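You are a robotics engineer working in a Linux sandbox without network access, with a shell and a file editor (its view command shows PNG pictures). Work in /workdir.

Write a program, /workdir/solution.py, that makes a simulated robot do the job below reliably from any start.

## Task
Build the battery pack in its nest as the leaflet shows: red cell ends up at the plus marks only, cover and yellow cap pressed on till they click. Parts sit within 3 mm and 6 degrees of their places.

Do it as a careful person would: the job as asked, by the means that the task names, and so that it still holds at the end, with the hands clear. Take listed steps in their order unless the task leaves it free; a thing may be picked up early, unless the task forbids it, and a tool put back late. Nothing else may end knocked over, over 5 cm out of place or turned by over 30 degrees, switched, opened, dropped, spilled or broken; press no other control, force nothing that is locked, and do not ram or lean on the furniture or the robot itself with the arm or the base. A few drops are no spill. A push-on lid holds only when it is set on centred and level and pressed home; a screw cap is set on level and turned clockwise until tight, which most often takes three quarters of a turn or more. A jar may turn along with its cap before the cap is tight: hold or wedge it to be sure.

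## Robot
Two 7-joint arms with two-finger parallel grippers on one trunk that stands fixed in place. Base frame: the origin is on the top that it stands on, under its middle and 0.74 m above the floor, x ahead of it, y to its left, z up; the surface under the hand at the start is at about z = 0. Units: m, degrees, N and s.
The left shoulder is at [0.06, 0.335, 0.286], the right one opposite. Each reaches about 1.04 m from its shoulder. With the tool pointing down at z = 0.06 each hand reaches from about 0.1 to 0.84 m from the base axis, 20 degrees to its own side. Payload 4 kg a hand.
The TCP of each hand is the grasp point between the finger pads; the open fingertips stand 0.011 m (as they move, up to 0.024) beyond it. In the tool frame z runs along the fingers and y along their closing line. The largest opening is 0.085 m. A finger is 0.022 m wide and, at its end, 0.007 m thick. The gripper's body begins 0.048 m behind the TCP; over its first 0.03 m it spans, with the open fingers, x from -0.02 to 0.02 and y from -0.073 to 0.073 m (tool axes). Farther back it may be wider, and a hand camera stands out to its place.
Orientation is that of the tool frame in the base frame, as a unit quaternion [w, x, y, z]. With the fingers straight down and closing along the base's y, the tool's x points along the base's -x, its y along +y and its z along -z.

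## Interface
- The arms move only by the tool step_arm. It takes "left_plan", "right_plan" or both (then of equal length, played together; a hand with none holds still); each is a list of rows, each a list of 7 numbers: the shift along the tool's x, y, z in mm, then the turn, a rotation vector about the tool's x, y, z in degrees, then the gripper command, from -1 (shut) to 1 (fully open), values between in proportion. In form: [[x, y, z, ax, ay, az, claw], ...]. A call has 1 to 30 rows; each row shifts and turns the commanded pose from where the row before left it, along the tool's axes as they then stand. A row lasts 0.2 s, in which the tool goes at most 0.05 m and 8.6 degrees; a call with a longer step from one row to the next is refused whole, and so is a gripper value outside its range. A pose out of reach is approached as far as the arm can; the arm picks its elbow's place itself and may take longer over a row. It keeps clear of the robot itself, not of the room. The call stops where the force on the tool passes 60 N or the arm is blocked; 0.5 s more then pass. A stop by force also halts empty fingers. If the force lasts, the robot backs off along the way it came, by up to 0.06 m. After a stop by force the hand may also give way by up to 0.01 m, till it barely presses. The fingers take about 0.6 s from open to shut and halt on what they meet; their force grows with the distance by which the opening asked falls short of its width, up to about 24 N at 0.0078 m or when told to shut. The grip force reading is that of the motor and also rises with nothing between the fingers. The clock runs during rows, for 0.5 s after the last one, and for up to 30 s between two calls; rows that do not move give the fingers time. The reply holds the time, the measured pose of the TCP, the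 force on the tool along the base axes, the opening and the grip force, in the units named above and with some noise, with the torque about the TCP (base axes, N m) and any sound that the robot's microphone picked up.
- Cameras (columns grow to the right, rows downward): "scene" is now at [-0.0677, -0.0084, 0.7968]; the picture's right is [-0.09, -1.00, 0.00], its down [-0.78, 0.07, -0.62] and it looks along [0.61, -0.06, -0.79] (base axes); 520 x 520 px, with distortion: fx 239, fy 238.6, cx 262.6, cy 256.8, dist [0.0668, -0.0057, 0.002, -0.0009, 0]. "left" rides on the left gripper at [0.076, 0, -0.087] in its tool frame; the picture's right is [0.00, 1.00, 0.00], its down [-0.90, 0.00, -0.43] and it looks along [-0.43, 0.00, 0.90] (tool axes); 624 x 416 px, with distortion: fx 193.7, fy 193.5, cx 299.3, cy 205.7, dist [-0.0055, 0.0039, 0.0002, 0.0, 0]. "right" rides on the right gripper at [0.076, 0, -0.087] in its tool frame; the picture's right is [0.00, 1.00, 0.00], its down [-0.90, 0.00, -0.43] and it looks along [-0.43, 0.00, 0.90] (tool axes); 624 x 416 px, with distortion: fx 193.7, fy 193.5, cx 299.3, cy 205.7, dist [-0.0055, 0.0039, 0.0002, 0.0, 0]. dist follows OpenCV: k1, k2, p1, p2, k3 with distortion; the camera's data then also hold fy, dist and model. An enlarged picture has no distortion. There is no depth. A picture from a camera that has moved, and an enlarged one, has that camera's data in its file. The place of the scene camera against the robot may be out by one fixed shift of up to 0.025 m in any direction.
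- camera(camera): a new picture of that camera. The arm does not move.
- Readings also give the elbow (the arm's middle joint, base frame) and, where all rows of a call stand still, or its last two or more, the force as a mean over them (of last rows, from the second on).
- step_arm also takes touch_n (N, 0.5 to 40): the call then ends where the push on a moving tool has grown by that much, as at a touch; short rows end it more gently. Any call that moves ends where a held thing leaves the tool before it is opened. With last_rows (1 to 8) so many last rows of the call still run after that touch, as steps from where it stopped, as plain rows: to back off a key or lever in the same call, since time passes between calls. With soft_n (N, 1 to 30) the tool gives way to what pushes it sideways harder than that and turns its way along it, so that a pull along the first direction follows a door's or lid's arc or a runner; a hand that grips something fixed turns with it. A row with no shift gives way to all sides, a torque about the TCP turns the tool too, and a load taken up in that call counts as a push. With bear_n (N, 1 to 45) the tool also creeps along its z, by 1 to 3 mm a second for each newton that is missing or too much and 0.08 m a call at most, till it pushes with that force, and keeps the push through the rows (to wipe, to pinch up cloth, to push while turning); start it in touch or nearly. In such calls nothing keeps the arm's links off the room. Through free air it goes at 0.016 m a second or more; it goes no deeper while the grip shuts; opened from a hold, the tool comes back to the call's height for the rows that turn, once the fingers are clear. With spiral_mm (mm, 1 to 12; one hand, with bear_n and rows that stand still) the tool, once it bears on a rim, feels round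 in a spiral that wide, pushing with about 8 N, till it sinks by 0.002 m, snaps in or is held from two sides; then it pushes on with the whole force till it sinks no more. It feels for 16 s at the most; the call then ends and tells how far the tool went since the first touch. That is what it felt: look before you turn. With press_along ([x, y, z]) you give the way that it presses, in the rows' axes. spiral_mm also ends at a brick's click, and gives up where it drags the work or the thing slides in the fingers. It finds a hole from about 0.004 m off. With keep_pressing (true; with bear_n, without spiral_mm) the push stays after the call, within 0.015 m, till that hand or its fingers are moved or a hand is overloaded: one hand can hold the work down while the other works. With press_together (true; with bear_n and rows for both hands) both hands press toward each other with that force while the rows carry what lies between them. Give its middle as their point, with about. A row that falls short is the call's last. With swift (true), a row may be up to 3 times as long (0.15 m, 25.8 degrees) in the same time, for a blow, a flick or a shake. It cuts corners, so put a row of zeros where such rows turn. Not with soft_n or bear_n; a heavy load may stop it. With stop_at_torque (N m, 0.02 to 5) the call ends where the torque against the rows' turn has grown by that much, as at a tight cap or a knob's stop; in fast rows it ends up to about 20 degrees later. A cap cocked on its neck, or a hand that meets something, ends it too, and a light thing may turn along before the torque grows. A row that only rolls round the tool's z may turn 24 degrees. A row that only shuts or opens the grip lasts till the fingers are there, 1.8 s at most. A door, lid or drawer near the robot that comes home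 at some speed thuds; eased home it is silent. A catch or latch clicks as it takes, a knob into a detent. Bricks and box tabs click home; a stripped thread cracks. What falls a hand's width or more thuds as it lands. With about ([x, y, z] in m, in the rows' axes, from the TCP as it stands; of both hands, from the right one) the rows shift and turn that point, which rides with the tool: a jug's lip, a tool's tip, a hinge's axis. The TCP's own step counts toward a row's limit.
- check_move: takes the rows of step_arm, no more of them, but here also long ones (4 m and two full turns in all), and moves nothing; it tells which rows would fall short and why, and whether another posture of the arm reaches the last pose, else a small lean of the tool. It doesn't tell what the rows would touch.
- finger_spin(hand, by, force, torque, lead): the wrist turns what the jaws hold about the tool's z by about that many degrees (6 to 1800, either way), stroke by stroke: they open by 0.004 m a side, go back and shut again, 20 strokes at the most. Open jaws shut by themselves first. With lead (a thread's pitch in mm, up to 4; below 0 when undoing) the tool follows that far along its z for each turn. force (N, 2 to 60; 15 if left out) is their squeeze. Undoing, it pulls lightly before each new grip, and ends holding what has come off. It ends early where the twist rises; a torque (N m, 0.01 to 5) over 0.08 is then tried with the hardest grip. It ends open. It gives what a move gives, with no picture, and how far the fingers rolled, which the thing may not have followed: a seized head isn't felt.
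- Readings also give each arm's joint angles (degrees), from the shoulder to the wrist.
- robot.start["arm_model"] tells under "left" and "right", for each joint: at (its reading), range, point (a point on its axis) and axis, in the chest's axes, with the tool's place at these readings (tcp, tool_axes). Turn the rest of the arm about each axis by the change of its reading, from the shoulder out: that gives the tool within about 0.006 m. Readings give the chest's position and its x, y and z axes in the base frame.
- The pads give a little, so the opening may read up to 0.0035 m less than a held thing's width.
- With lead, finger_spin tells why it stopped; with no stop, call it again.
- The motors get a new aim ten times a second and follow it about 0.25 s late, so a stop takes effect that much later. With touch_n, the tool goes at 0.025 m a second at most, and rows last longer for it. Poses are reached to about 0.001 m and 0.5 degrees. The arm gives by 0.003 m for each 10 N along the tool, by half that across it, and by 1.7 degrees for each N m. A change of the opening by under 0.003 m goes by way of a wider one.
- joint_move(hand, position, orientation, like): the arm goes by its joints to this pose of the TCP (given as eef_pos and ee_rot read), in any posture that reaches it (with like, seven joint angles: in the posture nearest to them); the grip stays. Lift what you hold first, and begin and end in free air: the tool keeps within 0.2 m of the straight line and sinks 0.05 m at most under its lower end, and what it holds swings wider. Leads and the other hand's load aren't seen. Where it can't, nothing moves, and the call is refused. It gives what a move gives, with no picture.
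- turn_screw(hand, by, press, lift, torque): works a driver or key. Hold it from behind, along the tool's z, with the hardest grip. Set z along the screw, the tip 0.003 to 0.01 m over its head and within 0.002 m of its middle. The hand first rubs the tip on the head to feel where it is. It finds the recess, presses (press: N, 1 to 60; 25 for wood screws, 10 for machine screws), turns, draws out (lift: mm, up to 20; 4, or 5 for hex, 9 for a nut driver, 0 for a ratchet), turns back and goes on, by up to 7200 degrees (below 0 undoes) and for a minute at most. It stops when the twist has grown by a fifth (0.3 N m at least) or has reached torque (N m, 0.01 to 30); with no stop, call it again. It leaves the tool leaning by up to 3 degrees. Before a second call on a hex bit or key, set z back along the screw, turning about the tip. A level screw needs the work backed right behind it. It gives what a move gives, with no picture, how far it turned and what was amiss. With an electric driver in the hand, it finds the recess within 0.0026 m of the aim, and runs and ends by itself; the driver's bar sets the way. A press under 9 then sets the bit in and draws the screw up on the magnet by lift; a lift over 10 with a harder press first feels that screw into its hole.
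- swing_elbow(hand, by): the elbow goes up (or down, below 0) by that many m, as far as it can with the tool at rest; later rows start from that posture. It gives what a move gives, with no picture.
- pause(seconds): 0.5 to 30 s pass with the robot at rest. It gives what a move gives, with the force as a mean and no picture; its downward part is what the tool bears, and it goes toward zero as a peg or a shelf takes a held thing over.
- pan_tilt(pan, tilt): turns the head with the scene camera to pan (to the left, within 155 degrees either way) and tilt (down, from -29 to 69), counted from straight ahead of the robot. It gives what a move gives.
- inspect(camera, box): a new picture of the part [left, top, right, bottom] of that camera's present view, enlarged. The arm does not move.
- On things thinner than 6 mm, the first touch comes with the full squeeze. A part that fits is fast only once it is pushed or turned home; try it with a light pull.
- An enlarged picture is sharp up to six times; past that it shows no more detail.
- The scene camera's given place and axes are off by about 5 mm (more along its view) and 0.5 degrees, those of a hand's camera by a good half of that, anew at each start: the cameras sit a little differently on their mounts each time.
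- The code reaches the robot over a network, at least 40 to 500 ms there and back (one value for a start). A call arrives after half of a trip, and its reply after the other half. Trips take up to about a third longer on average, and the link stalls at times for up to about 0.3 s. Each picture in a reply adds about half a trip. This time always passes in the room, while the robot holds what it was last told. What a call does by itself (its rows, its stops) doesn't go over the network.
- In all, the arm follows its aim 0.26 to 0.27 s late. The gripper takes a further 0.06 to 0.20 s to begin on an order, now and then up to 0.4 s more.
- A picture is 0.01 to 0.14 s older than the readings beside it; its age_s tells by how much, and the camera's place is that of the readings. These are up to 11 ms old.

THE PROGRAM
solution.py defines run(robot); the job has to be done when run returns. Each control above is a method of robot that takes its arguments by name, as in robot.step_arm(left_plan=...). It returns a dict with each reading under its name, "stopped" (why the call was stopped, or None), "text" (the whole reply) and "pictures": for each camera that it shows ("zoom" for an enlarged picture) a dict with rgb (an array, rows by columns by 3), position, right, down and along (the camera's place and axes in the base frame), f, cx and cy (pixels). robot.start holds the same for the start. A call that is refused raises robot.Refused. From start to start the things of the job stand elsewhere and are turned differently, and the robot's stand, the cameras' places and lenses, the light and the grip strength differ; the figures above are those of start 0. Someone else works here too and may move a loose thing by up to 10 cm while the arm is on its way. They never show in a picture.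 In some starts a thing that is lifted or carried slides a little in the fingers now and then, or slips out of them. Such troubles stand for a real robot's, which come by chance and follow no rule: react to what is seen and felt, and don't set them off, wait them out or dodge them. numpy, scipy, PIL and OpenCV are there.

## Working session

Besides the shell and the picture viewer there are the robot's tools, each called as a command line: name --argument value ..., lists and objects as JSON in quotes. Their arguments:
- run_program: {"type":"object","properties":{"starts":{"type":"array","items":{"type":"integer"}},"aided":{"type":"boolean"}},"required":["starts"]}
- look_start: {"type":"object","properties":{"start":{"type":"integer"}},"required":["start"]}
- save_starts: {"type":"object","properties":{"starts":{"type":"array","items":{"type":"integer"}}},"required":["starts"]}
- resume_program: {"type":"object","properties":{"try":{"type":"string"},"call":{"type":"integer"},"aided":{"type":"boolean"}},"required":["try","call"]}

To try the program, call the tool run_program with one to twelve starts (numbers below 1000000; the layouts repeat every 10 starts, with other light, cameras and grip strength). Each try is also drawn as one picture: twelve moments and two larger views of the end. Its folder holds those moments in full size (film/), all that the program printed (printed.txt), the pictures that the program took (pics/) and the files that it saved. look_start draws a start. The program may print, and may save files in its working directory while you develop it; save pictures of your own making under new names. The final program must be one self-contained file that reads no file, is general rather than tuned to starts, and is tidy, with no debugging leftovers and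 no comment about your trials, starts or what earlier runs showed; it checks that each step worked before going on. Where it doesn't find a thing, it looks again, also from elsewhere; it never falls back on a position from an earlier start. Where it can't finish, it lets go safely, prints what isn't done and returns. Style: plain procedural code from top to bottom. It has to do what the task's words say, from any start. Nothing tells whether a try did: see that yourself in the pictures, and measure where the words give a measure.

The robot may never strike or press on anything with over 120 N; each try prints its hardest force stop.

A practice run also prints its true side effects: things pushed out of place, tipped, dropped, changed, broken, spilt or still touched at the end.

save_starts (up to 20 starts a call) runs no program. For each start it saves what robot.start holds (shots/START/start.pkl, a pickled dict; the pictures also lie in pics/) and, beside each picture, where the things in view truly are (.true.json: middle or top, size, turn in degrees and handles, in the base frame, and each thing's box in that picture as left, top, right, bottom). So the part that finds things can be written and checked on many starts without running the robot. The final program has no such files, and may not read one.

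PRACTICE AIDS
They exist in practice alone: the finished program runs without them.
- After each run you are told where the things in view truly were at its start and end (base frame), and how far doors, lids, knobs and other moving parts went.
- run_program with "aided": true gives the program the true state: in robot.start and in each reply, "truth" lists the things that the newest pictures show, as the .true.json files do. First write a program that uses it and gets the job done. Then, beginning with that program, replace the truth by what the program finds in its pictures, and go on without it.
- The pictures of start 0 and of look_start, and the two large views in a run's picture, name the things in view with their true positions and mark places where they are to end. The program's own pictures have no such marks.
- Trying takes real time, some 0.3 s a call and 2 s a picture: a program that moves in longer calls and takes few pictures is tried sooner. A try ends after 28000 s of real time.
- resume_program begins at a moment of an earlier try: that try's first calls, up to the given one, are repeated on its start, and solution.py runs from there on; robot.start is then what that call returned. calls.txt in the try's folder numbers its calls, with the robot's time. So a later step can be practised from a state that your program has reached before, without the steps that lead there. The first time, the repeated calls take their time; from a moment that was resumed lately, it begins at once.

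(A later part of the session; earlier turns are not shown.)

```bash
cd /workdir && ls && wc -l src/*.py && ls tries 2>/dev/null | tail -30; cat mk.sh mki.sh sl.sh sl2.sh; cat tmp/pi.py
```

```text
__pycache__
ba.py
base.py
fd2.py
fd3.py
fitdims.py
lg.sh
mk.sh
mki.sh
off.py
pics
runs
shots
sl.sh
sl2.sh
solution.py
src
start0
tmp
tools.py
   75 src/dev.py
   59 src/dev0.py
   45 src/inject.py
  761 src/main.py
  196 src/motion.py
   12 src/t1.py
   16 src/t2.py
   26 src/t3.py
   22 src/t4.py
   30 src/t5.py
  613 src/vision.py
 1855 total
cat src/motion.py src/vision.py src/main.py src/dev.py > solution.py; python -m py_compile solution.py
(cat src/motion.py src/vision.py src/main.py src/dev.py; echo "$1"; cat src/inject.py) > solution.py; python -m py_compile solution.py
grep -v "^  locate v[1-4] \|^calib\|  stop \|  inserted\|  after\|^  File\|^    [a-z~^]\|^    *[~^]" runs/$1/log.txt | sed 's/; the commanded.*//; s/  */ /g; s/<run_path>.//; s/\[ /[/g' | awk -v a="$2" 'a=="" || $0 ~ a {f=1} f' | cut -c1-${4:-200} | head -${3:-40}
sh sl.sh $1 "$2" 2000 230 | sed 's/ stops so far: [0-9]*//' | grep -v "^ hold.* 0\.[6-9][0-9] truth\|^ hold.* 1\.00 truth\|^ locate.* 0\.[6-9][0-9]$\|^ >> call [0-9]* [0-9.]*$\|heard: snap" | sed 's/RETRY //; s/-0\. /0 /g; s/\. / /g; s/\.\]/]/g' | head -${3:-50}
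exec(open("fd3.py").read())
import pickle
def setstate(v):
    for d,s in zip((where,built,kinds),v['state']): d.clear(); d.update(s)
    bench.setdefault('glints',[])
    if 'bench' in v: bench.update(v['bench'])
    else:
        bench.update({k:pack[k] for k in ('spare','table','leaflet')}); rack=where.pop('rack')
        s=bench['spare']; bench['spare']=s[(((s[:,0]-200)//32+(s[:,1]+700)//32)%2==0)]
        bench['fixed']=[placed(piece, pose) for pose, pieces in ((pack['nest'], NEST_PIECES), (rack, RACK_PIECES)) for piece in pieces]
def mviews(run,n):
    V=[lv(run,k) for k in range(n-3,n+1)]; setstate(V[-1]); name,guess,res=pickle.load(open('runs/%s/m%03d.pkl'%(run,n),'rb')); return V,name,guess,res
def ntruth(v,kind,pose):
    T=things(v)
    if not T: return ''
    c=middle_of(kind,pose); q=min(T,key=lambda q:np.linalg.norm(np.array(q['centre'])*1000-c)); d=np.array(q['centre'])*1000-c
    return 'truth %s tilt %s'%(d.round(1),q.get('tilt')) if np.linalg.norm(d)<25 else ''
def showplan(p):
    return '%s lean %.0f tw %.0f w %.0f strain %.0f '%(p['hand'],tilt_of(-p['tool'][1]),heading(p['hand'],p['tool'])[1],p['width'],strain(p['hand'],p['tool']))+('' if p['rest'] is None else 'top %s end %s lean %.0f strain %.0f'%(p['rest'][2].astype(int),middle_of(K,p['end']).round(),tilt_of(-joined(p['end'],p['grip'])[1]),strain(p['hand'],joined(p['end'],p['grip']))))
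def crop(v,kind,pose,r=22,size=200,mark=True):
    c=project(v,middle_of(kind,pose)); s=scale_at(v,kind,pose)*r; k=size/(2*s)
    M=np.array([[k,0,size/2-k*c[0]],[0,k,size/2-k*c[1]]])
    im=cv2.warpAffine(v['rgb'],M,(size,size),flags=cv2.INTER_CUBIC)
    if mark:
        for n,P in MODELS[kind]['edges']:
            q=project(v,placed(P,pose))@M[:,:2].T+M[:,2]
            cv2.polylines(im,[(cv2.convexHull(q.astype(np.float32))*16).astype(np.int32)],True,(255,0,255),1,cv2.LINE_AA,4)
    return im
def addtray(run):
    keep=[dict(d) for d in (where,built,kinds,bench)]
    st=lv(run,13)['state'][0]; first,last=st['narrow plate'][0],st['button'][0]
    for d,s in zip((where,built,kinds,bench),keep): d.clear(); d.update(s)
    tray = level(*(first + last)[:2] / 2, 0, np.degrees(np.arctan2(*(last - first)[1::-1])))
    m=re.search(r"'left': array\((.*?)\), 'right': array\((.*?)\)",open('runs/%s/log.txt'%run).read()); mt={'left':np.array(eval(m[1])),'right':np.array(eval(m[2]))}
    views=[lv(run,k) for k in (1,2,3,4)]; views=[mounted(x,mt[x['hand']]) for x in views]; t0=tray
    tray, sh = fit(views, 'tray', sweep(views, 'tray', tray, (10, 8, 0, 0, 0, 3)), (3, 3, 0, 0, 0, 1)); print('tray',ps(joined(inverse(t0),tray)),sh)
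    for d,s in zip((where,built,kinds,bench),keep): d.clear(); d.update(s)
    bench['fixed']=bench['fixed'][:5]+[placed(p,tray) for p in TRAY_PIECES]
```

```bash
cd /workdir && cat src/motion.py
```

```text
"""Builds the battery pack in its nest, in the order of the leaflet. Lengths are in mm, angles in degrees."""
from itertools import chain, product

import cv2
import numpy as np
from scipy import ndimage
from scipy.optimize import least_squares
from scipy.spatial import ConvexHull
from scipy.spatial.transform import Rotation

HANDS = ('left', 'right')
SIDE = {'left': 1, 'right': -1}
DOWN = np.diag([-1.0, 1.0, -1.0])
UP = np.array([0.0, 0.0, 1.0])
SHOULDER = np.array([60.0, 335.0, 286.0])
UPPER_ARM, FOREARM, HAND_LENGTH = 421.0, 314.5, 309.5

now = {}        # the latest readings
sounds = []     # what has been heard
aim = {}        # hand -> commanded position and orientation
jaws = {}       # hand -> commanded opening
lens = {}       # hand -> its camera's place, axes and lens as given at the start
mount = {}      # hand -> correction of that camera's place and turn
gains = {}      # hand -> colour balance of that camera
where = {}      # thing -> its pose, while it stands outside the pack
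built = {}      # thing -> its pose in the pack
kinds = {}      # thing -> its kind
pack = {}       # pose of the nest and height of what has been built in it
bench = {}      # the table's extent, its bare places and the corners of what is fixed on it


class Trouble(Exception):
    """A step did not work."""


# ---------------------------------------------------------------- moving

def turn(axis, degrees):
    return Rotation.from_euler(axis, degrees, degrees=True).as_matrix()


def upright(yaw):
    return turn('z', yaw) @ DOWN


def wrist_of(hand, tool):
    """The wrist as seen from the shoulder."""
    return tool[0] - HAND_LENGTH * tool[1][:, 2] - SHOULDER * [1, SIDE[hand], 1]


def heading(hand, tool):
    """The tool's yaw, counted within the range of the wrist, and how far that is from the middle of the range."""
    x, y, _ = wrist_of(hand, tool)
    middle = 180 + np.degrees(np.arctan2(y, x))
    twist = wrap(np.degrees(np.arctan2(-tool[1][0, 1], tool[1][1, 1])) - middle)
    return middle + twist, twist


def strain(hand, tool):
    """A cost that grows steeply where a pose nears the limits of the elbow or the wrist, lies far across the trunk,
    or leans so that it draws the elbow in toward the leaflet."""
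    wrist = wrist_of(hand, tool)
    span = np.linalg.norm(wrist)
    along = wrist / span
    across = UP - along * along[2]
    ahead = (UPPER_ARM ** 2 - FOREARM ** 2 + span ** 2) / (2 * span)
    forearm = wrist - ahead * along - np.sqrt(max(UPPER_ARM ** 2 - ahead ** 2, 0)) * across / np.linalg.norm(across)
    bend = np.degrees(np.arccos(forearm @ tool[1][:, 2] / np.linalg.norm(forearm)))
    twist = abs(heading(hand, tool)[1])
    inward = SIDE[hand] * (wrist[0] * tool[1][1, 2] - wrist[1] * tool[1][0, 2]) / np.hypot(*wrist[:2])
    return (twist / 100 + 3 * max(0, 256 - span, span - 712) + 6 * (max(0, bend - 110) + max(0, twist - 155))
            + 400 * max(0, inward - 0.35) + 0.5 * max(0, -200 - SIDE[hand] * tool[0][1]))


def tcp(hand):
    w, x, y, z = now[hand + '_ee_rot']
    return np.array(now[hand + '_eef_pos']) * 1000, Rotation.from_quat([x, y, z, w]).as_matrix()


def opening(hand):
    return now[hand + '_gripper_width'] * 1000


def force(hand):
    return np.array(now[hand + '_wrist_force'])


def tip_length(width):
    """How far the fingertips stand beyond the TCP at this opening."""
    return np.sqrt(57.5 ** 2 - (width / 2 - 5.5) ** 2) - 33.0


def angle_between(a, b):
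    return np.degrees(Rotation.from_matrix(a.T @ b).magnitude())


def note(reply):
    now.update(reply)
    sounds.append(reply.get('heard') or '')


def move(robot, hand, targets, width=None, step=30.0, rest=2, **options):
    """Go through the poses on straight lines. Returns why the arm stopped, or None."""
    if width is not None:
        jaws[hand] = width
    claw = float(np.clip(jaws[hand] / 42.6 - 1, -1, 1))
    p, R = aim[hand]
    rows = []
    for goal, goal_R in targets:
        p0, R0 = p, R
        spin = Rotation.from_matrix(R0.T @ goal_R).as_rotvec()
        n = int(max(1, np.ceil(np.linalg.norm(goal - p0) / step), np.ceil(np.degrees(np.linalg.norm(spin)) / 8)))
        for k in range(1, n + 1):
            shift = np.round(R.T @ (p0 + (goal - p0) * k / n - p), 1)
            left_to_turn = R.T @ R0 @ Rotation.from_rotvec(spin * k / n).as_matrix()
            twist = np.round(Rotation.from_matrix(left_to_turn).as_rotvec(degrees=True), 1)
            rows.append([*map(float, shift), *map(float, twist), claw])
            p, R = p + R @ shift, R @ Rotation.from_rotvec(twist, degrees=True).as_matrix()
    rows += [[0.0] * 6 + [claw]] * rest
    for first in range(0, len(rows), 30):
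        note(robot.step_arm(**{hand + '_plan': rows[first:first + 30]}, **options))
        if now['stopped']:
            aim[hand] = tcp(hand)
            return now['stopped']
    at, at_R = tcp(hand)
    if rest and np.linalg.norm(force(hand)) < 2.5:
        astray = np.linalg.norm(at - p) > 9 or angle_between(at_R, R) > 3
        share = 1.0 if astray else 0.15
        p = p + share * (at - p)
        R = R @ Rotation.from_rotvec(share * Rotation.from_matrix(R.T @ at_R).as_rotvec()).as_matrix()
    aim[hand] = p, R
    return None


def settle(robot, hand, p, R, tolerance):
    """Take out the error that friction in the joints has left, sideways above all. Returns why the arm stopped, or None."""
    for _ in range(3):
        at, at_R = tcp(hand)
        if np.hypot(*(p - at)[:2]) < tolerance and abs(p[2] - at[2]) < 3 * tolerance and angle_between(at_R, R) < 1.25 * tolerance:
            return None
        stopped = move(robot, hand, [(aim[hand][0] + 0.8 * (p - at), R @ at_R.T @ aim[hand][1])])
        if stopped:
            return stopped
    return None


def course(hand, start, end):
    """Poses in small steps from one to the other. A leaning tool is set upright before it swings round."""
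    keys = []
    for p, R in (start, end):
        yaw = heading(hand, (p, R))[0]
        keys.append(np.r_[p, yaw, Rotation.from_matrix(upright(yaw).T @ R).as_rotvec(degrees=True)])
    if abs(keys[1][3] - keys[0][3]) > 30 and max(np.linalg.norm(key[4:]) for key in keys) > 20:
        keys[1:1] = [np.r_[key[:4], 0, 0, 0] for key in keys]
    steps = [np.linspace(a, b, int(max(np.linalg.norm((b - a)[:3]) / 29, np.linalg.norm((b - a)[3:]) / 7.7)) + 2)[1:]
             for a, b in zip(keys, keys[1:])]
    return [(key[:3], upright(key[3]) @ Rotation.from_rotvec(key[4:], degrees=True).as_matrix()) for key in np.vstack(steps)]


def go_home(robot, hand):
    """Take the arm by its joints to its plain posture, high over its own side of the table."""
    y = SIDE[hand] * np.clip(SIDE[hand] * tcp(hand)[0][1], 240, 440)
    note(robot.joint_move(hand=hand, position=[0.42, float(y) / 1000, 0.33], orientation=[0, 1, 0, 0], like=[0, 20, 0, 90, 0, 70, 0]))
    aim[hand] = tcp(hand)


def travel(robot, hand, p, R, height, width=None, slack=10):
    """Rise to the height, cross over and come down to the pose. An arm that has wound itself up, or has fallen
    short, goes home first."""
    _, _, upper_roll, _, fore_roll, bend, _ = now[hand + '_joint angles']
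    wound = max(abs(upper_roll), abs(fore_roll)) > 70 or bend < 10 or aim[hand][1][2, 2] > -0.8
    far = angle_between(aim[hand][1], R) > 20 or np.linalg.norm(aim[hand][0] - p) > 150
    for by_home in (wound and far, True):
        if by_home:
            rise(robot, hand, 250 - aim[hand][0][2])
            go_home(robot, hand)
        p0, R0 = aim[hand]
        height = max(height, p[2])
        start, end = (np.r_[p0[:2], max(height, p0[2])], R0), (np.r_[p[:2], height], R)
        way = [start] * int(start[0][2] > p0[2] + 1) + course(hand, start, end) + [(p, R)] * int(height > p[2])
        stopped = move(robot, hand, way, width)
        if stopped:
            raise Trouble(stopped)
        if np.linalg.norm(tcp(hand)[0] - p) < slack:
            return
    raise Trouble('the %s hand fell short of its goal' % hand)


def rise(robot, hand, by):
    p, R = aim[hand]
    return move(robot, hand, [(p + max(by, 0) * UP, R)], step=10)


def set_jaws(robot, hand, width):
    move(robot, hand, [], width=width, rest=3)
    return opening(hand)
```

```bash
cd /workdir && sed -n 1,420p src/vision.py
```

```text
# ---------------------------------------------------------------- shapes (mm)
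# A part's own axes: x along its length toward the BUTTON end, z up from its foot.

def box(length, width, z0, z1, x=0.0, y=0.0, bevel=0.0):
    corners = {(x + a * (length / 2 - c), y + b * (width / 2 - d), z)
               for a in (-1, 1) for b in (-1, 1) for c, d in ((bevel, 0), (0, bevel)) for z in (z0, z1)}
    return np.array(sorted(corners), float)


def disc(diameter, z0, z1, x=0.0, y=0.0, n=20):
    angles = np.arange(n) * 2 * np.pi / n
    return np.array([(x + diameter / 2 * np.cos(a), y + diameter / 2 * np.sin(a), z)
                     for a in angles for z in sorted({z0, z1})])


def patch(length, width, z, x=0.0, y=0.0, nx=5, ny=3):
    return np.array([(x + a * length, y + b * width, z)
                     for a in np.linspace(-0.5, 0.5, nx) for b in np.linspace(-0.5, 0.5, ny)])


def border(length, width, *heights):
    """Spots along a rectangle. Given at two heights, a spot counts if it agrees at either."""
    steps = np.linspace(-0.42, 0.42, 4)
    return np.array([[p for s in (-0.5, 0.5) for t in steps
                      for p in ((t * length, s * width, z), (s * length, t * width, z))] for z in heights])


def dots(places, z):
    return np.array([(x, y, z) for x, y in places], float)


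def faces(points):
    """The planes that bound a convex solid; None for a flat shape."""
    return np.unique(ConvexHull(points).equations.round(6), axis=0) if np.ptp(points, axis=0).min() > 0 else None


def placed(points, pose):
    return points @ pose[1].T + pose[0]


def level(x, y, z, yaw):
    return np.array([x, y, z], float), turn('z', yaw)


def joined(a, b):
    return a[0] + a[1] @ b[0], a[1] @ b[1]


def inverse(pose):
    return -pose[1].T @ pose[0], pose[1].T


def pivot(kind, pose):
    """A frame fixed to the thing, at its middle and with the axes of the base."""
    return UP * MODELS[kind]['size'][2] / 2, pose[1].T


def middle_of(kind, pose):
    return placed(pivot(kind, pose)[0], pose)


def lowest(kind, pose):
    return min(placed(points, pose)[:, 2].min() for _, points in MODELS[kind]['edges'])


def surround(kind, pose, margin=0):
    length, width, height = MODELS[kind]['size']
    return placed(box(length + 2 * margin, width + 2 * margin, 0, height), pose)


def apart(kind, a, b):
    """How far the thing's corners lie from each other at these two poses; of a round thing, its ends."""
    points = surround(kind, ORIGIN) * (1 if MODELS[kind]['period'] else UP)
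    return np.linalg.norm(placed(points, a) - placed(points, b), axis=1).max()


def tilt_of(R):
    return np.degrees(np.arccos(np.clip(R[2, 2], -1, 1)))


def yaw_of(R):
    return np.degrees(np.arctan2(R[1, 0], R[0, 0]))


def wrap(degrees, period=360.0):
    return (degrees + period / 2) % period - period / 2


ORIGIN = level(0, 0, 0, 0)
AXES = np.vstack([np.eye(3), -np.eye(3)])
RESTS = np.array([turn('x', angle) for angle in (0, 90, 180, 270)] + [turn('y', 90), turn('y', 270)])
COLUMNS = [-43.0, -21.5, 0.0, 21.5, 43.0]
SOCKETS = [(x, y) for x in COLUMNS for y in (12.5, -12.5)]
RACK_HOLES = [(x, y) for y in (23.0, -23.0) for x in (84.0, 42.0, 0.0, -42.0, -84.0)]
NEST_PIECES = [box(175, 115, 0, 8.4), box(12.3, 47.5, 0, 12.8, 74.7), box(127, 69, 0, 19)]
RACK_PIECES = [box(242, 97, 0, 5.5), box(213, 93, 0, 25)]
TRAY_PIECES = [rim for side in (-1, 1) for rim in (box(281, 5, 0, 14, y=52.3 * side), box(5, 109.6, 0, 14, 138 * side))]
TRAY_FLOOR = 4.0
TABS = [-43.0, -10.75, 32.25]
BETWEEN = [(x + 10.75, 0) for x in COLUMNS[:4]]


def cell_model(end):
    top = [('red', disc(12, 65, 65, n=10))] if end == 'red' else [('neutral', disc(11, 65, 65, n=10))]
    return dict(size=(18, 18, 65), period=0, colour='green',
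                spots=top + [('neutral', disc(3, 65, 65, n=4)), ('not blue', disc(16, 65, 65, n=10)),
                             ('green', disc(6, 30, 42, n=4)), ('not ' + top[0][0], disc(17.4, 65, 65, n=10))],
                edges=[('green', disc(18.3, 1.0, 64.6, n=28)),
                       ('red', disc(16.4, 65, 65)) if end == 'red' else ('not green', disc(14.8, 65.1, 65.1))])


def plate_model(length):
    return dict(size=(length, 45, 16), period=180, colour='copper',
                spots=[('copper', border(length - 4, 41, 1)), ('copper', patch(length - 8, 20, 1)),
                       ('not copper', border(length + 5, 50, 0))]
                + [('not copper', patch(0, 36, 0, side * (length / 2 + 3), nx=1)) for side in (-1, 1)],
                edges=[('warm', box(length, 45, 0, 1, bevel=1.7)), ('warm', np.vstack([box(2, 12.2, 1, 13), box(2, 7.5, 15.3, 15.3)]))],
                top=[('edged', box(0, 12, 4, 9))],
                props=[turn('y', 180 - np.degrees(np.arctan2(14.3, length / 2 - 1))), turn('x', 137)])


# For each kind of thing: its size, after how many degrees it looks the same, its main colour, the colours
# that show at spots on and around it, and convex pieces with the tone that sets off their outlines.
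MODELS = {
    'nest': dict(size=(175, 115, 18), period=360, colour=None,
                 spots=[('reddish', patch(7, 40, 12.5, 74.7)),
                        ('red', dots([(x + a, -46 + b) for x in COLUMNS[::2] for a in (-5, 5) for b in (-5, 5)], 8.4)),
                        ('not red', dots([(x + a, -46 + b) for x in COLUMNS[1::2] for a in (-5, 5) for b in (-5, 5)], 8.4)),
                        ('neutral', border(168, 110, 8)), ('blue', border(190, 130, 0))],
                 edges=[('red' if k % 2 == 0 else 'light', box(17.9, 17.9, 8.4, 8.4, x, -46)) for k, x in enumerate(COLUMNS)]
                 + [('not red' if k % 2 == 0 else 'dark', box(12.07, 2.66, 8.4, 8.4, x, -46)) for k, x in enumerate(COLUMNS)]
                 + [('not red', box(2.66, 12.07, 8.4, 8.4, x, -46)) for x in COLUMNS[::2]]
                 + [('warm', box(126.4, 68.8, 8.4, 18.3)), ('red', box(12.3, 47.5, 8.4, 12.8, 74.7, bevel=1))]),
    'rack': dict(size=(240, 96, 25), period=180, colour=None,
                 spots=[('green', np.array([dots(RACK_HOLES, z) for z in (30, 48)])),
                        ('not blue', border(230, 86, 6)), ('neutral', patch(126, 0, 25, nx=4, ny=1)),
                        ('blue', border(254, 112, 0, 25))],
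                 edges=[('green', disc(18, 26, 70.5, x, y, 12)) for x, y in RACK_HOLES]),
    'tray': dict(size=(282, 110, 14), period=180, colour=None, edges=[('warm', box(282, 110, 0, 14))]),
    'shell': dict(size=(113, 56, 24), period=180, colour='sooty',
                  spots=[('charcoal', dots([(x, y) for x, _ in BETWEEN for y in (-22, 0, 22)], 24)), ('pit', dots(SOCKETS, 24)),
                         ('not charcoal', border(121, 64, 0, 22))],
                  edges=[('black', box(112.8, 56, 0, 17.5)), ('black', box(107, 49.8, 17.5, 24))]
                  + [('hole', disc(19.1, 23, 23, x, y)) for x, y in SOCKETS]),
    'plus cell': cell_model('red'),
    'minus cell': cell_model('grey'),
    'frame': dict(size=(108, 50, 16), period=360, colour='grey',
                  spots=[('grey', dots(BETWEEN + [(x, 0) for x in COLUMNS], 12)), ('not blue', border(105, 47, 14)),
                         ('not grey', dots(SOCKETS, 12)), ('not grey', border(116, 58, 0, 16)),
                         ('reddish', patch(6, 48, 14, 50, nx=4, ny=13)[:, None])],
                  edges=[('warm', box(108, 50.4, 0, 15.1)), ('red', box(1.8, 47.5, 12.9, 12.9, 52.85))]
                  + [('hole', disc(16.5, 11.1, 11.1, x, y)) for x, y in SOCKETS]),
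    'narrow plate': plate_model(17),
    'wide plate': plate_model(38.8),
    'board': dict(size=(104, 49, 22), period=360, colour='green',
                  spots=[('green', border(99, 44, 1.6)), ('white', patch(11, 26, 22, -26)),
                         ('not green', border(111, 56, 0))],
                  edges=[('green', box(104, 48.6, 0, 1.6)),
                         ('pale', np.vstack([box(16, 32, 1.6, 20, -26, bevel=1.5), box(13, 29, 22, 22, -26, bevel=1)]))]
                  + [('red', box(7, 3.2, 1.7, 1.7, x, y)) for x in TABS for y in (-9.3, 9.3)]),
    'spring': dict(size=(10.4, 10.4, 12), period=0, colour='steel',
                   spots=[('steel', disc(8.5, 5, 11, n=8)), ('not steel', border(19, 19, 0, 12))],
                   edges=[('steel', disc(10.6, 0.9, 10.8))], props=[turn('y', 90)]),
    'button': dict(size=(16, 36, 18), period=180, colour='red',
                   spots=[('red', patch(11, 21, 17, nx=3, ny=5)), ('red', patch(8, 22, 3, nx=3, ny=3)),
                          ('not red', border(23, 42, 0, 17))],
                   edges=[('red', np.vstack([box(16, 26, 0, 15), box(12, 22, 17.5, 17.5)])), ('red', box(11.7, 36, 0, 2))]),
    'cover': dict(size=(113, 56, 78), period=360, colour='sooty',
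                  spots=[('charcoal', patch(30, 20, 70, 10)), ('charcoal', patch(10, 46, 70, -47, nx=3, ny=5)),
                         ('charcoal', border(110, 50, 70)), ('pit', patch(12, 27, 74, -26, nx=3)),
                         ('pit', patch(12, 22, 70, 43, nx=3)), ('not charcoal', border(123, 66, 0, 70))],
                  edges=[('black', box(113.3, 56, 0, 70)), ('warm', box(113, 55.8, 70, 70)), ('hole', box(19, 35.5, 74.4, 74.4, -26)),
                         ('hole', box(20, 30, 70.2, 70.2, 43))]),
    'cap': dict(size=(29, 45, 12.3), period=180, colour='yellow',
                spots=[('yellow', border(24, 40, 12)), ('yellow', patch(12, 24, 12)), ('not yellow', border(36, 52, 0, 12)),
                       ('blue', border(50, 66, 0))],
                edges=[('warm', np.vstack([box(28.6, 44.6, 0, 11.3), box(26.6, 42.6, 12.3, 12.3)]))]),
}


# ---------------------------------------------------------------- pictures

TABLE_COLOUR = np.array([0.335, 0.565, 0.83])   # the blue top, with white at one


def ramp(value, low, high):
    return np.clip((value - low) / (high - low), 0, 1)


def balanced(rgb, hand):
    """The picture with the camera's cast and exposure taken out by way of the table's colour. Channels that are
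    clipped all count as equally bright."""
    pixels = rgb[::4, ::4].reshape(-1, 3).astype(float)
    table = pixels[(pixels[:, 2] > 1.5 * pixels[:, 0]) & (pixels[:, 2] > 1.15 * pixels[:, 1]) & (pixels[:, 2] > 60)]
    if len(table) > 0.03 * len(pixels):
        table = table[table[:, 2] >= np.median(table[:, 2])]
        gains[hand] = TABLE_COLOUR / np.median(table, axis=0)
    gain = gains.get(hand, np.full(3, 1 / 220))
    image = rgb * (gain + ramp(rgb.astype(float), 225, 254) * (gain.max() - gain))
    return cv2.GaussianBlur(image.astype(np.float32), (0, 0), 0.8)


def speck(view):
    """Where the picture is without hue and full of fine detail, as on a coil of steel."""
    scale = view['f'] / view['eye'][2]
    detail = np.hypot(*np.gradient(tone(view, 'shade')))
    soft = cv2.GaussianBlur(view['image'], (0, 0), scale)
    busy = ramp(cv2.GaussianBlur(np.minimum(detail, 0.05), (0, 0), 0.7 * scale), 0.008, 0.032)
    dull = ramp(np.ptp(soft, axis=2) / (soft.max(axis=2) + 0.03), 0.55, 0.35)
    return cv2.erode((busy * dull).astype(np.float32), cv2.getStructuringElement(cv2.MORPH_ELLIPSE, (5, 5)))


def colour(view, name):
    """How surely each pixel has this colour, from 0 to 1."""
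    if name.startswith('not '):
        return 1 - colour(view, name[4:])
    if name not in view['colours']:
        r, g, b = cv2.split(view['image'])
        top = np.maximum(np.maximum(r, g), b) + 0.03
        dull = ramp((top - 0.03 - np.minimum(np.minimum(r, g), b)) / top, 0.42, 0.25)
        view['colours'][name] = {
            'blue': lambda: ramp((b - r) / top, 0.25, 0.42) * ramp((b - g) / top, 0.0, 0.15),
            'green': lambda: ramp((g - np.maximum(r, b)) / top, 0.05, 0.2),
            'red': lambda: ramp((r - g) / top, 0.3, 0.55) * ramp((g - b) / top, 0.22, 0.12),
            'reddish': lambda: ramp((r - g) / top, 0.0, 0.3),
            'copper': lambda: ramp((r - g) / top, 0.18, 0.33) * ramp((g - b) / top, 0.06, 0.14),
            'yellow': lambda: ramp((g - b) / top, 0.18, 0.34) * ramp((r - g) / top, -0.16, -0.06) * ramp(g, 0.3, 0.45),
            'neutral': lambda: dull,
            'charcoal': lambda: dull * ramp(r, 0.06, 0.11) * ramp(r, 0.55, 0.42),
            'sooty': lambda: ramp(top, 0.56, 0.42) * ramp((b - r) / top, 0.5, 0.38) * ramp(np.maximum(r, g) - b, 0.1, 0.05),
            'pit': lambda: ramp(r, 0.16, 0.1) * ramp(top, 0.33, 0.23),
            'grey': lambda: dull * ramp(top, 0.3, 0.42) * ramp(r, 0.95, 0.8),
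            'steel': lambda: speck(view),
            'edged': lambda: ramp(ndimage.maximum_filter(np.hypot(*np.gradient(tone(view, 'shade'))), 7), 0.008, 0.025),
            'white': lambda: dull * ramp(r, 0.55, 0.75),
        }[name]()
    return view['colours'][name]


def tone(view, name):
    """A plain mix of the colour channels, in which edges keep their true place."""
    if name.startswith('not '):
        return -tone(view, name[4:])
    if name == 'steel':
        return colour(view, name)
    if name == 'shade':
        return 0.5 * np.log(view['image'].mean(axis=2) + 0.08)
    mix = {'light': (0.33, 0.33, 0.33), 'dark': (-0.33, -0.33, -0.33), 'black': (0.7, 0, -1.4), 'hole': (-0.6, -0.4, 0), 'pale': (1, 0, 0), 'red': (1, -1, 0),
           'green': (-0.3, 1, -0.7), 'warm': (1, 0, -1), 'cool': (-3, 0, 3.2)}[name]
    return view['image'] @ np.float32(mix)


def project(view, points):
    local = (points - view['eye']) @ view['axes']
    return view['centre'] + view['f'] * local[..., :2] / np.maximum(local[..., 2:], 1.0)


def sample(image, pixels, outside):
    flat = pixels.reshape(-1, 2).T
    values = ndimage.map_coordinates(image, flat[::-1], order=1, cval=outside)
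    return values.reshape(pixels.shape[:-1])


def entry(eye, points, planes, margin):
    """Which part of the way from the eye to each point lies before a convex solid; 1 if it is not in the way."""
    start = planes[:, :3] @ eye + planes[:, 3] + margin
    slope = (points - eye) @ planes[:, :3].T
    cross = -start / np.where(abs(slope) < 1e-9, 1e-9, slope)
    enter = np.where(slope < 0, cross, 0).max(axis=1)
    leave = np.where(slope >= 0, cross, 1).min(axis=1)
    return np.where(enter < np.minimum(leave, 1), enter, 1)


def hidden(eye, points, planes, margin=0.4):
    return entry(eye, points, planes, margin) < 1


def finger_solids(width):
    tip, half = tip_length(width), width / 2
    return [box(span, depth, tip - z0, tip - z1, y=side * (half + depth / 2 - 0.6))
            for side in (-1, 1) for span, depth, z0, z1 in ((24, 9.5, 39, -1), (26, 16, 50, 7), (42, 36, 90, 36))]


def shaded(view, *layers):
    """An image of ones, on which the solids of each layer are drawn with its value."""
    image = np.ones(view['image'].shape[:2], np.float32)
    for value, solids in layers:
        for solid in solids:
            cv2.fillConvexPoly(image, cv2.convexHull(project(view, solid).astype(np.int32)), value)
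    return image


def mark_fingers(view, width):
    """Note what the hand's own fingers cover, and what else can hide a thing."""
    solids = [placed(solid, view['tool']) for solid in finger_solids(width)]
    return dict(view, solids=[faces(solid) for solid in solids + bench.get('fixed', [])], covered=shaded(view, (0, solids)) == 0)


def read_off(image, pixels, outside):
    """The image's values at the nearest pixels."""
    u, v = np.moveaxis(np.clip(pixels + 1.5, 0, np.array(image.shape[::-1]) + 1).astype(int), -1, 0)
    return np.pad(image, 1, constant_values=outside)[v, u]


def likeness(view, spots, places, turns):
    """How well the colours agree with a thing at each of these places and turns, from 0 to 1."""
    total = np.ones(len(places))
    for name, points in spots:
        pixels = project(view, points @ turns.transpose(0, 2, 1)[:, None] + places[:, None, None])
        total *= 0.03 + 0.97 * read_off(np.where(view['covered'], 0.6, colour(view, name)), pixels, 0.3).max(axis=1).mean(axis=1)
    return total


def search(view, kind, floor, centre, radius, avoid=()):
    """The pose within the radius where the picture looks most like this thing, and its likeness."""
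    model = MODELS[kind]

    def rated(poses):
        turns = Rotation.from_rotvec(poses[:, 2:] * UP, degrees=True).as_matrix()
        return likeness(view, model['spots'], poses * [1, 1, 0] + floor * UP, turns)

    step = min(model['size'][1] / 5, model['size'][0] / 4, 8)
    swing = np.degrees(2.5 * step / max(model['size'][:2])) if model['period'] else 0
    ticks = np.arange(-int(radius / step), int(radius / step) + 1) * step
    places = np.stack(np.meshgrid(ticks, ticks), -1).reshape(-1, 2) + centre[:2]
    name, points = model['spots'][0]
    points = points.reshape(-1, 3)
    near = int(2 * np.hypot(*points[:, :2].T).min() * view['f'] / (view['eye'][2] - floor - points[0, 2])) + 5
    pixels = project(view, np.c_[places, np.full(len(places), floor + points[0, 2])])
    keep = sample(cv2.dilate(colour(view, name), np.ones((near, near), np.uint8)), pixels, 0) > 0.4
    for other in avoid:
        keep &= np.hypot(*(places - other[:2]).T) > 0.7 * min(model['size'][:2])
    if not keep.any():
        return None, 0.0
    yaws = np.arange(0, model['period'], swing) if swing else [0.0]
    poses = np.vstack([np.c_[places[keep], np.full(keep.sum(), yaw)] for yaw in yaws])
    scores = np.concatenate([rated(poses[k:k + 5000]) for k in range(0, len(poses), 5000)])
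    nudges = np.array([(a, b, c) for a in (-1, 0, 1) for b in (-1, 0, 1) for c in (-1, 0, 1)]) * [step, step, swing]
    for scale, count in ((0.5, 60), (0.25, 30), (0.12, 12), (0.06, 6)):
        poses = np.unique((poses[np.argsort(-scores)[:count], None] + nudges * scale).reshape(-1, 3), axis=0)
        scores = rated(poses)
    best = poses[scores.argmax()]
    alike = (scores > 0.98 * scores.max()) & (abs(poses - best) <= [step, step, swing]).all(axis=1)
    x, y, yaw = poses[alike].mean(axis=0)
    return level(x, y, floor, yaw), scores.max()


def scale_at(view, kind, pose):
    """Pixels to the mm at the thing."""
    return view['f'] / np.linalg.norm(view['eye'] - pose[0] - pose[1] @ UP * MODELS[kind]['size'][2] / 2)


def outline(view, kind, pose):
    """The visible outlines of the thing's pieces: for each its tone, points in the thing's axes and
    their outward directions in the picture."""
    pieces = [(name, points, faces(points)) for name, points in MODELS[kind]['edges']]
    eye = (view['eye'] - pose[0]) @ pose[1]
    lines = []
    for name, points, own in pieces:
        pixels = project(view, placed(points, pose))
        hull = cv2.convexHull(pixels.astype(np.float32), returnPoints=False)[:, 0]
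        marks, normals, run = [], [], 3.0
        for a, b in zip(hull, np.roll(hull, -1)):
            dx, dy = pixels[b] - pixels[a]
            length = min(np.hypot(dx, dy), 2000)
            for t in np.arange(run, length, 6) / length:
                marks.append(points[a] + t * (points[b] - points[a]))
                normals.append(np.array([dy, -dx]) / np.hypot(dx, dy))
            run = (run - length) % 6
        if not marks or (own is None and eye[2] < points[0, 2]):
            continue
        marks, normals = np.array(marks), np.array(normals)
        at = project(view, placed(marks, pose))
        normals *= np.sign(((at - pixels.mean(axis=0)) * normals).sum(axis=1))[:, None]
        seen = ((at > 4) & (at < np.array(view['image'].shape[1::-1]) - 5)).all(axis=1)
        for other_name, other, planes in pieces:
            if planes is not None and planes is not own and (own is not None or (planes @ np.r_[points.mean(axis=0), 1]).max() > -0.5):
                seen &= ~hidden(eye, marks, planes)
                if other_name == name and own is not None:
                    ring = cv2.convexHull(project(view, placed(other, pose)).astype(np.float32))
                    seen &= [cv2.pointPolygonTest(ring, tuple(map(float, p)), False) < 0 for p in at + 1.5 * normals]
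        for planes in view['solids']:
            seen &= ~hidden(view['eye'], placed(marks, pose), planes, 0)
        if seen.any():
            lines.append((name, marks[seen], normals[seen]))
    return lines


def learn(view, kind, pose):
    """All edges that this picture shows on the thing, in the form of an outline."""
    solids = [planes for planes in (faces(points) for _, points in MODELS[kind]['edges']) if planes is not None]
    eye = (view['eye'] - pose[0]) @ pose[1]
    free = cv2.erode((~view['covered']).astype(np.uint8), np.ones((5, 5), np.uint8), borderValue=0) > 0
    lines = []
    for name in ('shade', MODELS[kind]['edges'][0][0]):
        image = tone(view, name).astype(np.float32)
        dy, dx = np.gradient(image)
        v, u = np.nonzero(free & (cv2.Canny((dx * 2000).astype(np.int16), (dy * 2000).astype(np.int16), 25, 45, L2gradient=True) > 0))
        normals = -np.c_[dx[v, u], dy[v, u]] / np.hypot(dx[v, u], dy[v, u])[:, None]
        at = np.c_[u, v] + normals * steepest(image, np.c_[u, v], normals, 1)[0][:, None]
        far = eye + 400 * np.c_[(at - view['centre']) / view['f'], np.ones(len(at))] @ view['axes'].T @ pose[1]
        depth = np.min([entry(eye, far, planes, -0.5) for planes in solids], axis=0)
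        on = np.flatnonzero(depth < 1)
        on = on[np.random.default_rng(0).permutation(len(on))[:400]]
        if len(on):
            lines.append((name, eye + depth[on, None] * (far[on] - eye), normals[on]))
    return lines


def steepest(image, at, normals, reach):
    """Where the image falls most steeply along each normal (pixels), and whether that is a clear edge."""
    offsets = np.arange(-reach - 2, reach + 3.0)
    profile = sample(image, at[:, None] + normals[:, None] * offsets[:, None], np.nan)
    drop = np.nan_to_num(profile[:, :-2] - profile[:, 2:]) / 2
    peak = drop[:, 1:-1].argmax(axis=1) + 1
    left, mid, right = (drop[np.arange(len(peak)), peak + k] for k in (-1, 0, 1))
    shift = offsets[peak + 1] + 0.5 * np.clip((left - right) / np.minimum(left - 2 * mid + right, -1e-6), -1, 1)
    return shift, (mid >= left) & (mid >= right) & (mid > 0.008)
```

```bash
cd /workdir && sed -n 421,613p src/vision.py
```

```text
def weight(name):
    return 0.3 if name == 'hole' else 1.0


def shifted(pose, change, about=ORIGIN):
    """The pose after a shift (mm) and a turn (degrees) along the axes of about, a frame fixed to the thing."""
    step = np.array(change[:3], float), Rotation.from_rotvec(change[3:], degrees=True).as_matrix()
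    return joined(joined(joined(pose, about), step), inverse(about))


def sweep(views, kind, pose, limits, about=ORIGIN, learnt=None):
    """Try shifts and turns within the limits, ever finer. Returns the pose whose outline meets the most edges."""
    random, limits = np.random.default_rng(0), np.array(limits, float)
    lever = np.repeat([1, np.radians(max(MODELS[kind]['size']) / 2)], 3)
    lines = [(k, name, placed(marks[::2], inverse(about)), normals[::2])
             for k, view in enumerate(views) for name, marks, normals in learnt or outline(view, kind, pose)]
    scales = [scale_at(view, kind, pose) for view in views]
    finest = max(0.7, 1.2 / min(scales))
    cells = np.prod(2 * (limits * lever)[limits > 0] / finest)
    count = int(np.clip(2 * cells, 200, 6000))
    step = finest * max(1, (cells / count) ** (1 / np.count_nonzero(limits)))
    changes = random.uniform(-1, 1, (count, 6)) * limits
    while True:
        turns = Rotation.from_rotvec(changes[:, 3:], degrees=True).as_matrix()
        total, slopes = np.zeros(len(changes)), {}
        for k, name, marks, normals in lines:
            view, width = views[k], step * scales[k]
            if (k, name) not in slopes:
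                slopes[k, name] = np.gradient(cv2.GaussianBlur(tone(view, name), (0, 0), 0.5 * width))
            pixels = project(view, placed(marks @ turns.transpose(0, 2, 1) + changes[:, None, :3], joined(pose, about)))
            u, v = np.moveaxis(np.clip(pixels + 0.5, 0, np.array(view['image'].shape[1::-1]) - 1).astype(int), -1, 0)
            drop = -(slopes[k, name][1][v, u] * normals[:, 0] + slopes[k, name][0][v, u] * normals[:, 1]) * width
            total += weight(name) * np.tanh(np.maximum(drop, 0) / 0.12).sum(axis=1)
        best = changes[np.argsort(-total)[:30]]
        if step <= finest:
            return shifted(pose, best[0], about)
        changes = np.vstack([best, np.repeat(best, 60, axis=0) + random.normal(0, 0.5 * step, (1800, 6)) / lever * (limits > 0)])
        step = max(finest, 0.7 * step)


def edges_near(view, kind, pose, span, learnt=None):
    """For each point of the outline the edge within span (mm) of it. A row holds the point, the edge's
    pixel, its outward direction in mm to the pixel, and a weight that is zero where no edge shows."""
    scale = scale_at(view, kind, pose)
    rows = [np.zeros((0, 8))]
    for name, marks, normals in learnt or outline(view, kind, pose):
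        at = project(view, placed(marks, pose))
        shift, clear = steepest(tone(view, name), at, normals, max(2, int(span * scale)))
        rows.append(np.c_[marks, at + normals * shift[:, None], normals / scale, clear * weight(name)])
    return np.vstack(rows)


def misfit(view, pose, edges):
    """How far (mm) the edges lie from the outline at this pose."""
    return ((project(view, placed(edges[:, :3], pose)) - edges[:, 3:5]) * edges[:, 5:7]).sum(axis=1)


def fit(views, kind, pose, freedom, about=ORIGIN, learnt=None):
    """Lay the thing's outline on the edges in the pictures. freedom: how far it is likely to shift (mm) and
    turn (degrees). Returns the pose and the share of the outline that has an edge."""
    freedom, x = np.array(freedom, float), np.zeros(6)

    def errors_at(x):
        return np.concatenate([misfit(view, shifted(pose, x * freedom, about), rows) for view, rows in zip(views, edges)])

    for span in (1.0, 0.7, 0.5) if learnt else (1.8, 1.3, 1.0):
        edges = [edges_near(view, kind, shifted(pose, x * freedom, about), span, learnt) for view in views]
        weights = np.vstack(edges)[:, 7]
        if np.count_nonzero(weights) < 6:
            return pose, 0.0
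        for _ in range(4):
            errors = errors_at(x)
            slopes = np.array([errors_at(x + d) - errors for d in np.eye(6) * 1e-3]) * 1e3
            weighted = slopes * weights / (1 + (errors * 4 / span) ** 2)
            x -= np.linalg.solve(weighted @ slopes.T + 0.1 * np.eye(6), weighted @ errors + 0.1 * x)
    tolerance = max(0.5, 1.2 / scale_at(views[0], kind, pose))
    return shifted(pose, x * freedom, about), np.mean((abs(errors_at(x)) < tolerance) & (weights > 0))


def locate(view, kind, floor, centre, radius, avoid=()):
    """Find a thing that stands on a level floor. Returns its pose and how sure that is, from 0 to 1."""
    pose, score = search(view, kind, floor, centre, radius, avoid)
    if score < 0.2:
        return None, 0.0
    limits = np.array([6, 6, 0, 0, 0, 6 if MODELS[kind]['period'] else 0])
    pose, share = fit([view], kind, sweep([view], kind, pose, limits), limits)
    return pose, score * share


def contrast(view, patches, points, width):
    """For each set of points: how well their convex outline parts the patches from the rest of the picture,
    and the share of that outline that the picture shows."""
    pixels = project(view, points)
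    corners = np.take_along_axis(pixels, (pixels @ disc(2, 0, 0, n=16)[:, :2].T).argmax(axis=1)[..., None], axis=1)
    sides = np.roll(corners, -1, axis=1) - corners
    lengths = np.linalg.norm(sides, axis=2, keepdims=True) + 1e-6
    outward = (sides[..., ::-1] * [width, -width] / lengths)[:, :, None]
    at = corners[:, :, None] + sides[:, :, None] * np.array([[0.12], [0.37], [0.63], [0.88]])
    soft = cv2.GaussianBlur(patches, (0, 0), 0.5 * width)
    shown = read_off(~view['covered'], at + outward, False) * lengths / lengths.sum(axis=1, keepdims=True) / 4
    return ((read_off(soft, at - outward, 0) - read_off(soft, at + outward, 0)) * shown).sum(axis=(1, 2)), shown.sum(axis=(1, 2))


def hunt(views, patches, kind, centre, reach):
    """Poses within reach (x, y) of the centre, on any side and at any height, at which the thing's main piece fills a patch
    of its colour in the pictures. Returns them with their scores, the best first."""
    random, count = np.random.default_rng(0), 60000
    piece = MODELS[kind]['edges'][0][1]
    middle = piece.mean(axis=0)
    rays = [(np.argwhere(patch > 0.25)[:, ::-1] - view['centre']) / view['f'] for view, patch in zip(views, patches)]
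    eyes = np.repeat([view['eye'] for view in views], [len(part) for part in rays], axis=0)
    rays = np.vstack([np.c_[part, np.ones(len(part))] @ view['axes'].T for view, part in zip(views, rays)])
    if not len(rays):
        return []
    picks = random.integers(len(rays), size=count)
    turns = Rotation.from_rotvec(random.uniform(0, 2 * np.pi, (count, 1)) * UP).as_matrix() @ random.choice(RESTS, count)
    heights = (turns[:, 2] @ (middle - piece).T).max(axis=1) + random.uniform(-60, 90, count).clip(0)
    places = eyes[picks] + rays[picks] * ((heights - eyes[picks, 2]) / rays[picks, 2])[:, None]
    near = np.flatnonzero((abs(places - centre)[:, :2] < reach).all(axis=1))[:15000]
    if not len(near):
        return []
    places, turns = places[None, near], turns[None, near]
    lever = np.linalg.norm(piece - middle, axis=1).max()
    for width, keep in zip(np.geomspace(0.15 * lever + 1, 1, 9), (240, 180, 130, 90, 60, 40, 30, 24, 24)):
        points = ((piece - middle) @ turns.swapaxes(-1, -2) + places[:, :, None]).reshape(-1, len(piece), 3)
        steps, shown = np.sum([contrast(view, patch, points, max(width * view['f'] / (view['eye'] - centre)[2], 1.5))
                               for view, patch in zip(views, patches)], axis=0)
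        foot = points[..., 2].min(axis=1)
        scores = (steps / np.maximum(shown, 1) - np.maximum(-0.02 * foot, 0.0006 * foot)).reshape(places.shape[:2])
        chains = np.argsort(-scores.max(axis=0))[:keep]
        best = scores.argmax(axis=0)[chains], chains
        found = list(zip(places[best], turns[best], scores[best]))
        nudges = random.normal(0, 0.6 * width, (30, len(chains), 6)) * random.uniform(0, 1.5, (30, 1, 1))
        nudges[0] = 0
        places = places[best] + nudges[..., :3]
        turns = Rotation.from_rotvec(nudges[..., 3:].reshape(-1, 3) * 1.5 / lever).as_matrix().reshape(30, -1, 3, 3) @ turns[best]
    return [((place - R @ middle, R), score) for place, R, score in found]


def propped(views, kind, near, R):
    """The pose that fits best among those near this one in which the thing lies tilted as R says."""
    middle, results = MODELS[kind]['edges'][0][1].mean(axis=0), []
    for yaw in range(0, 360, 30):
        turned = turn('z', yaw) @ R
        pose, about = (placed(middle, near) - turned @ middle, turned), (middle, turned.T)
        pose[0][2] -= min(0, lowest(kind, pose))
        results.append(fit(views, kind, sweep(views, kind, pose, (8, 8, 5, 0, 0, 16), about), (3, 3, 3, 0, 0, 3), about))
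    return max(results, key=lambda result: result[1] ** 2 * (0.3 + right_way_up(views, kind, result[0])))[0]


def flips(kind, pose):
    """The poses in which the thing's main piece fills the same room as in this one."""
    about = MODELS[kind]['edges'][0][1].mean(axis=0), np.eye(3)
    return [pose] + [shifted(pose, 180 * change, about) for change in np.eye(6)[3:6 if MODELS[kind]['period'] == 360 else 4]]


def side_likeness(views, spots, pose, side, unseen):
    """How well the colours agree on the thing's top (side 1) or under its foot (-1), in the pictures that show it."""
    rays = np.array([view['eye'] for view in views]) - placed(spots[0][1].reshape(-1, 3).mean(axis=0), pose)
    facing = (side * rays @ pose[1][:, 2] / np.linalg.norm(rays, axis=1)).clip(0)
    scores = [likeness(view, spots, pose[0][None], pose[1][None])[0] for view in views]
    return (facing @ scores + 0.02 * unseen) / (facing.sum() + 0.02)


def spring_at_rest(pose):
    """The spring's pose with its axis upright or level, whichever is nearer."""
    x, y, z = pose[1][:, 2]
    R = turn('z', np.degrees(np.arctan2(y, x))) @ turn('y', 90 * (abs(z) < 0.7))
    return middle_of('spring', pose) - middle_of('spring', (0, R)), R


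def coil_likeness(view, pose):
    """How clearly stripes run across the spring's axis, from 0 to 1."""
    middle, end = project(view, placed(np.outer([6, 12], UP), pose))
    scale = scale_at(view, 'spring', pose)
    spots = middle + patch(7, 7, 0, nx=15, ny=15)[:, :2] * scale
    slopes = scale * np.array([sample(slope, spots, 0) for slope in np.gradient(tone(view, 'shade'))[::-1]])
    along = (end - middle) @ slopes / (np.linalg.norm(end - middle) + 1e-9)
    return np.sum(along ** 2) / (np.sum(slopes ** 2) + 1e-9) * ramp(np.median(abs(along)), 0.05, 0.1)


def right_way_up(views, kind, pose):
    """How surely the thing's top is where the pose has it, from 0 to 1. Of a cell, the redder end is plus."""
    if kind == 'spring':
        return np.mean([coil_likeness(view, pose) for view in views])
    if kind.endswith('cell'):
        top, foot = (side_likeness(views, [('reddish', disc(11, z, z))], pose, side, 0.25) for z, side in ((65, 1), (0, -1)))
        return 0.5 + (top - foot) * (0.5 if kind == 'plus cell' else -0.5)
    spots = [(name, points) for name, points in MODELS[kind]['spots'] if not name.startswith(('not', 'blue'))]
    unseen = {'button': 0.85, 'narrow plate': 0.4, 'wide plate': 0.4}.get(kind, 0.15)
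    return side_likeness(views, MODELS[kind].get('top', spots), pose, 1, unseen)
```

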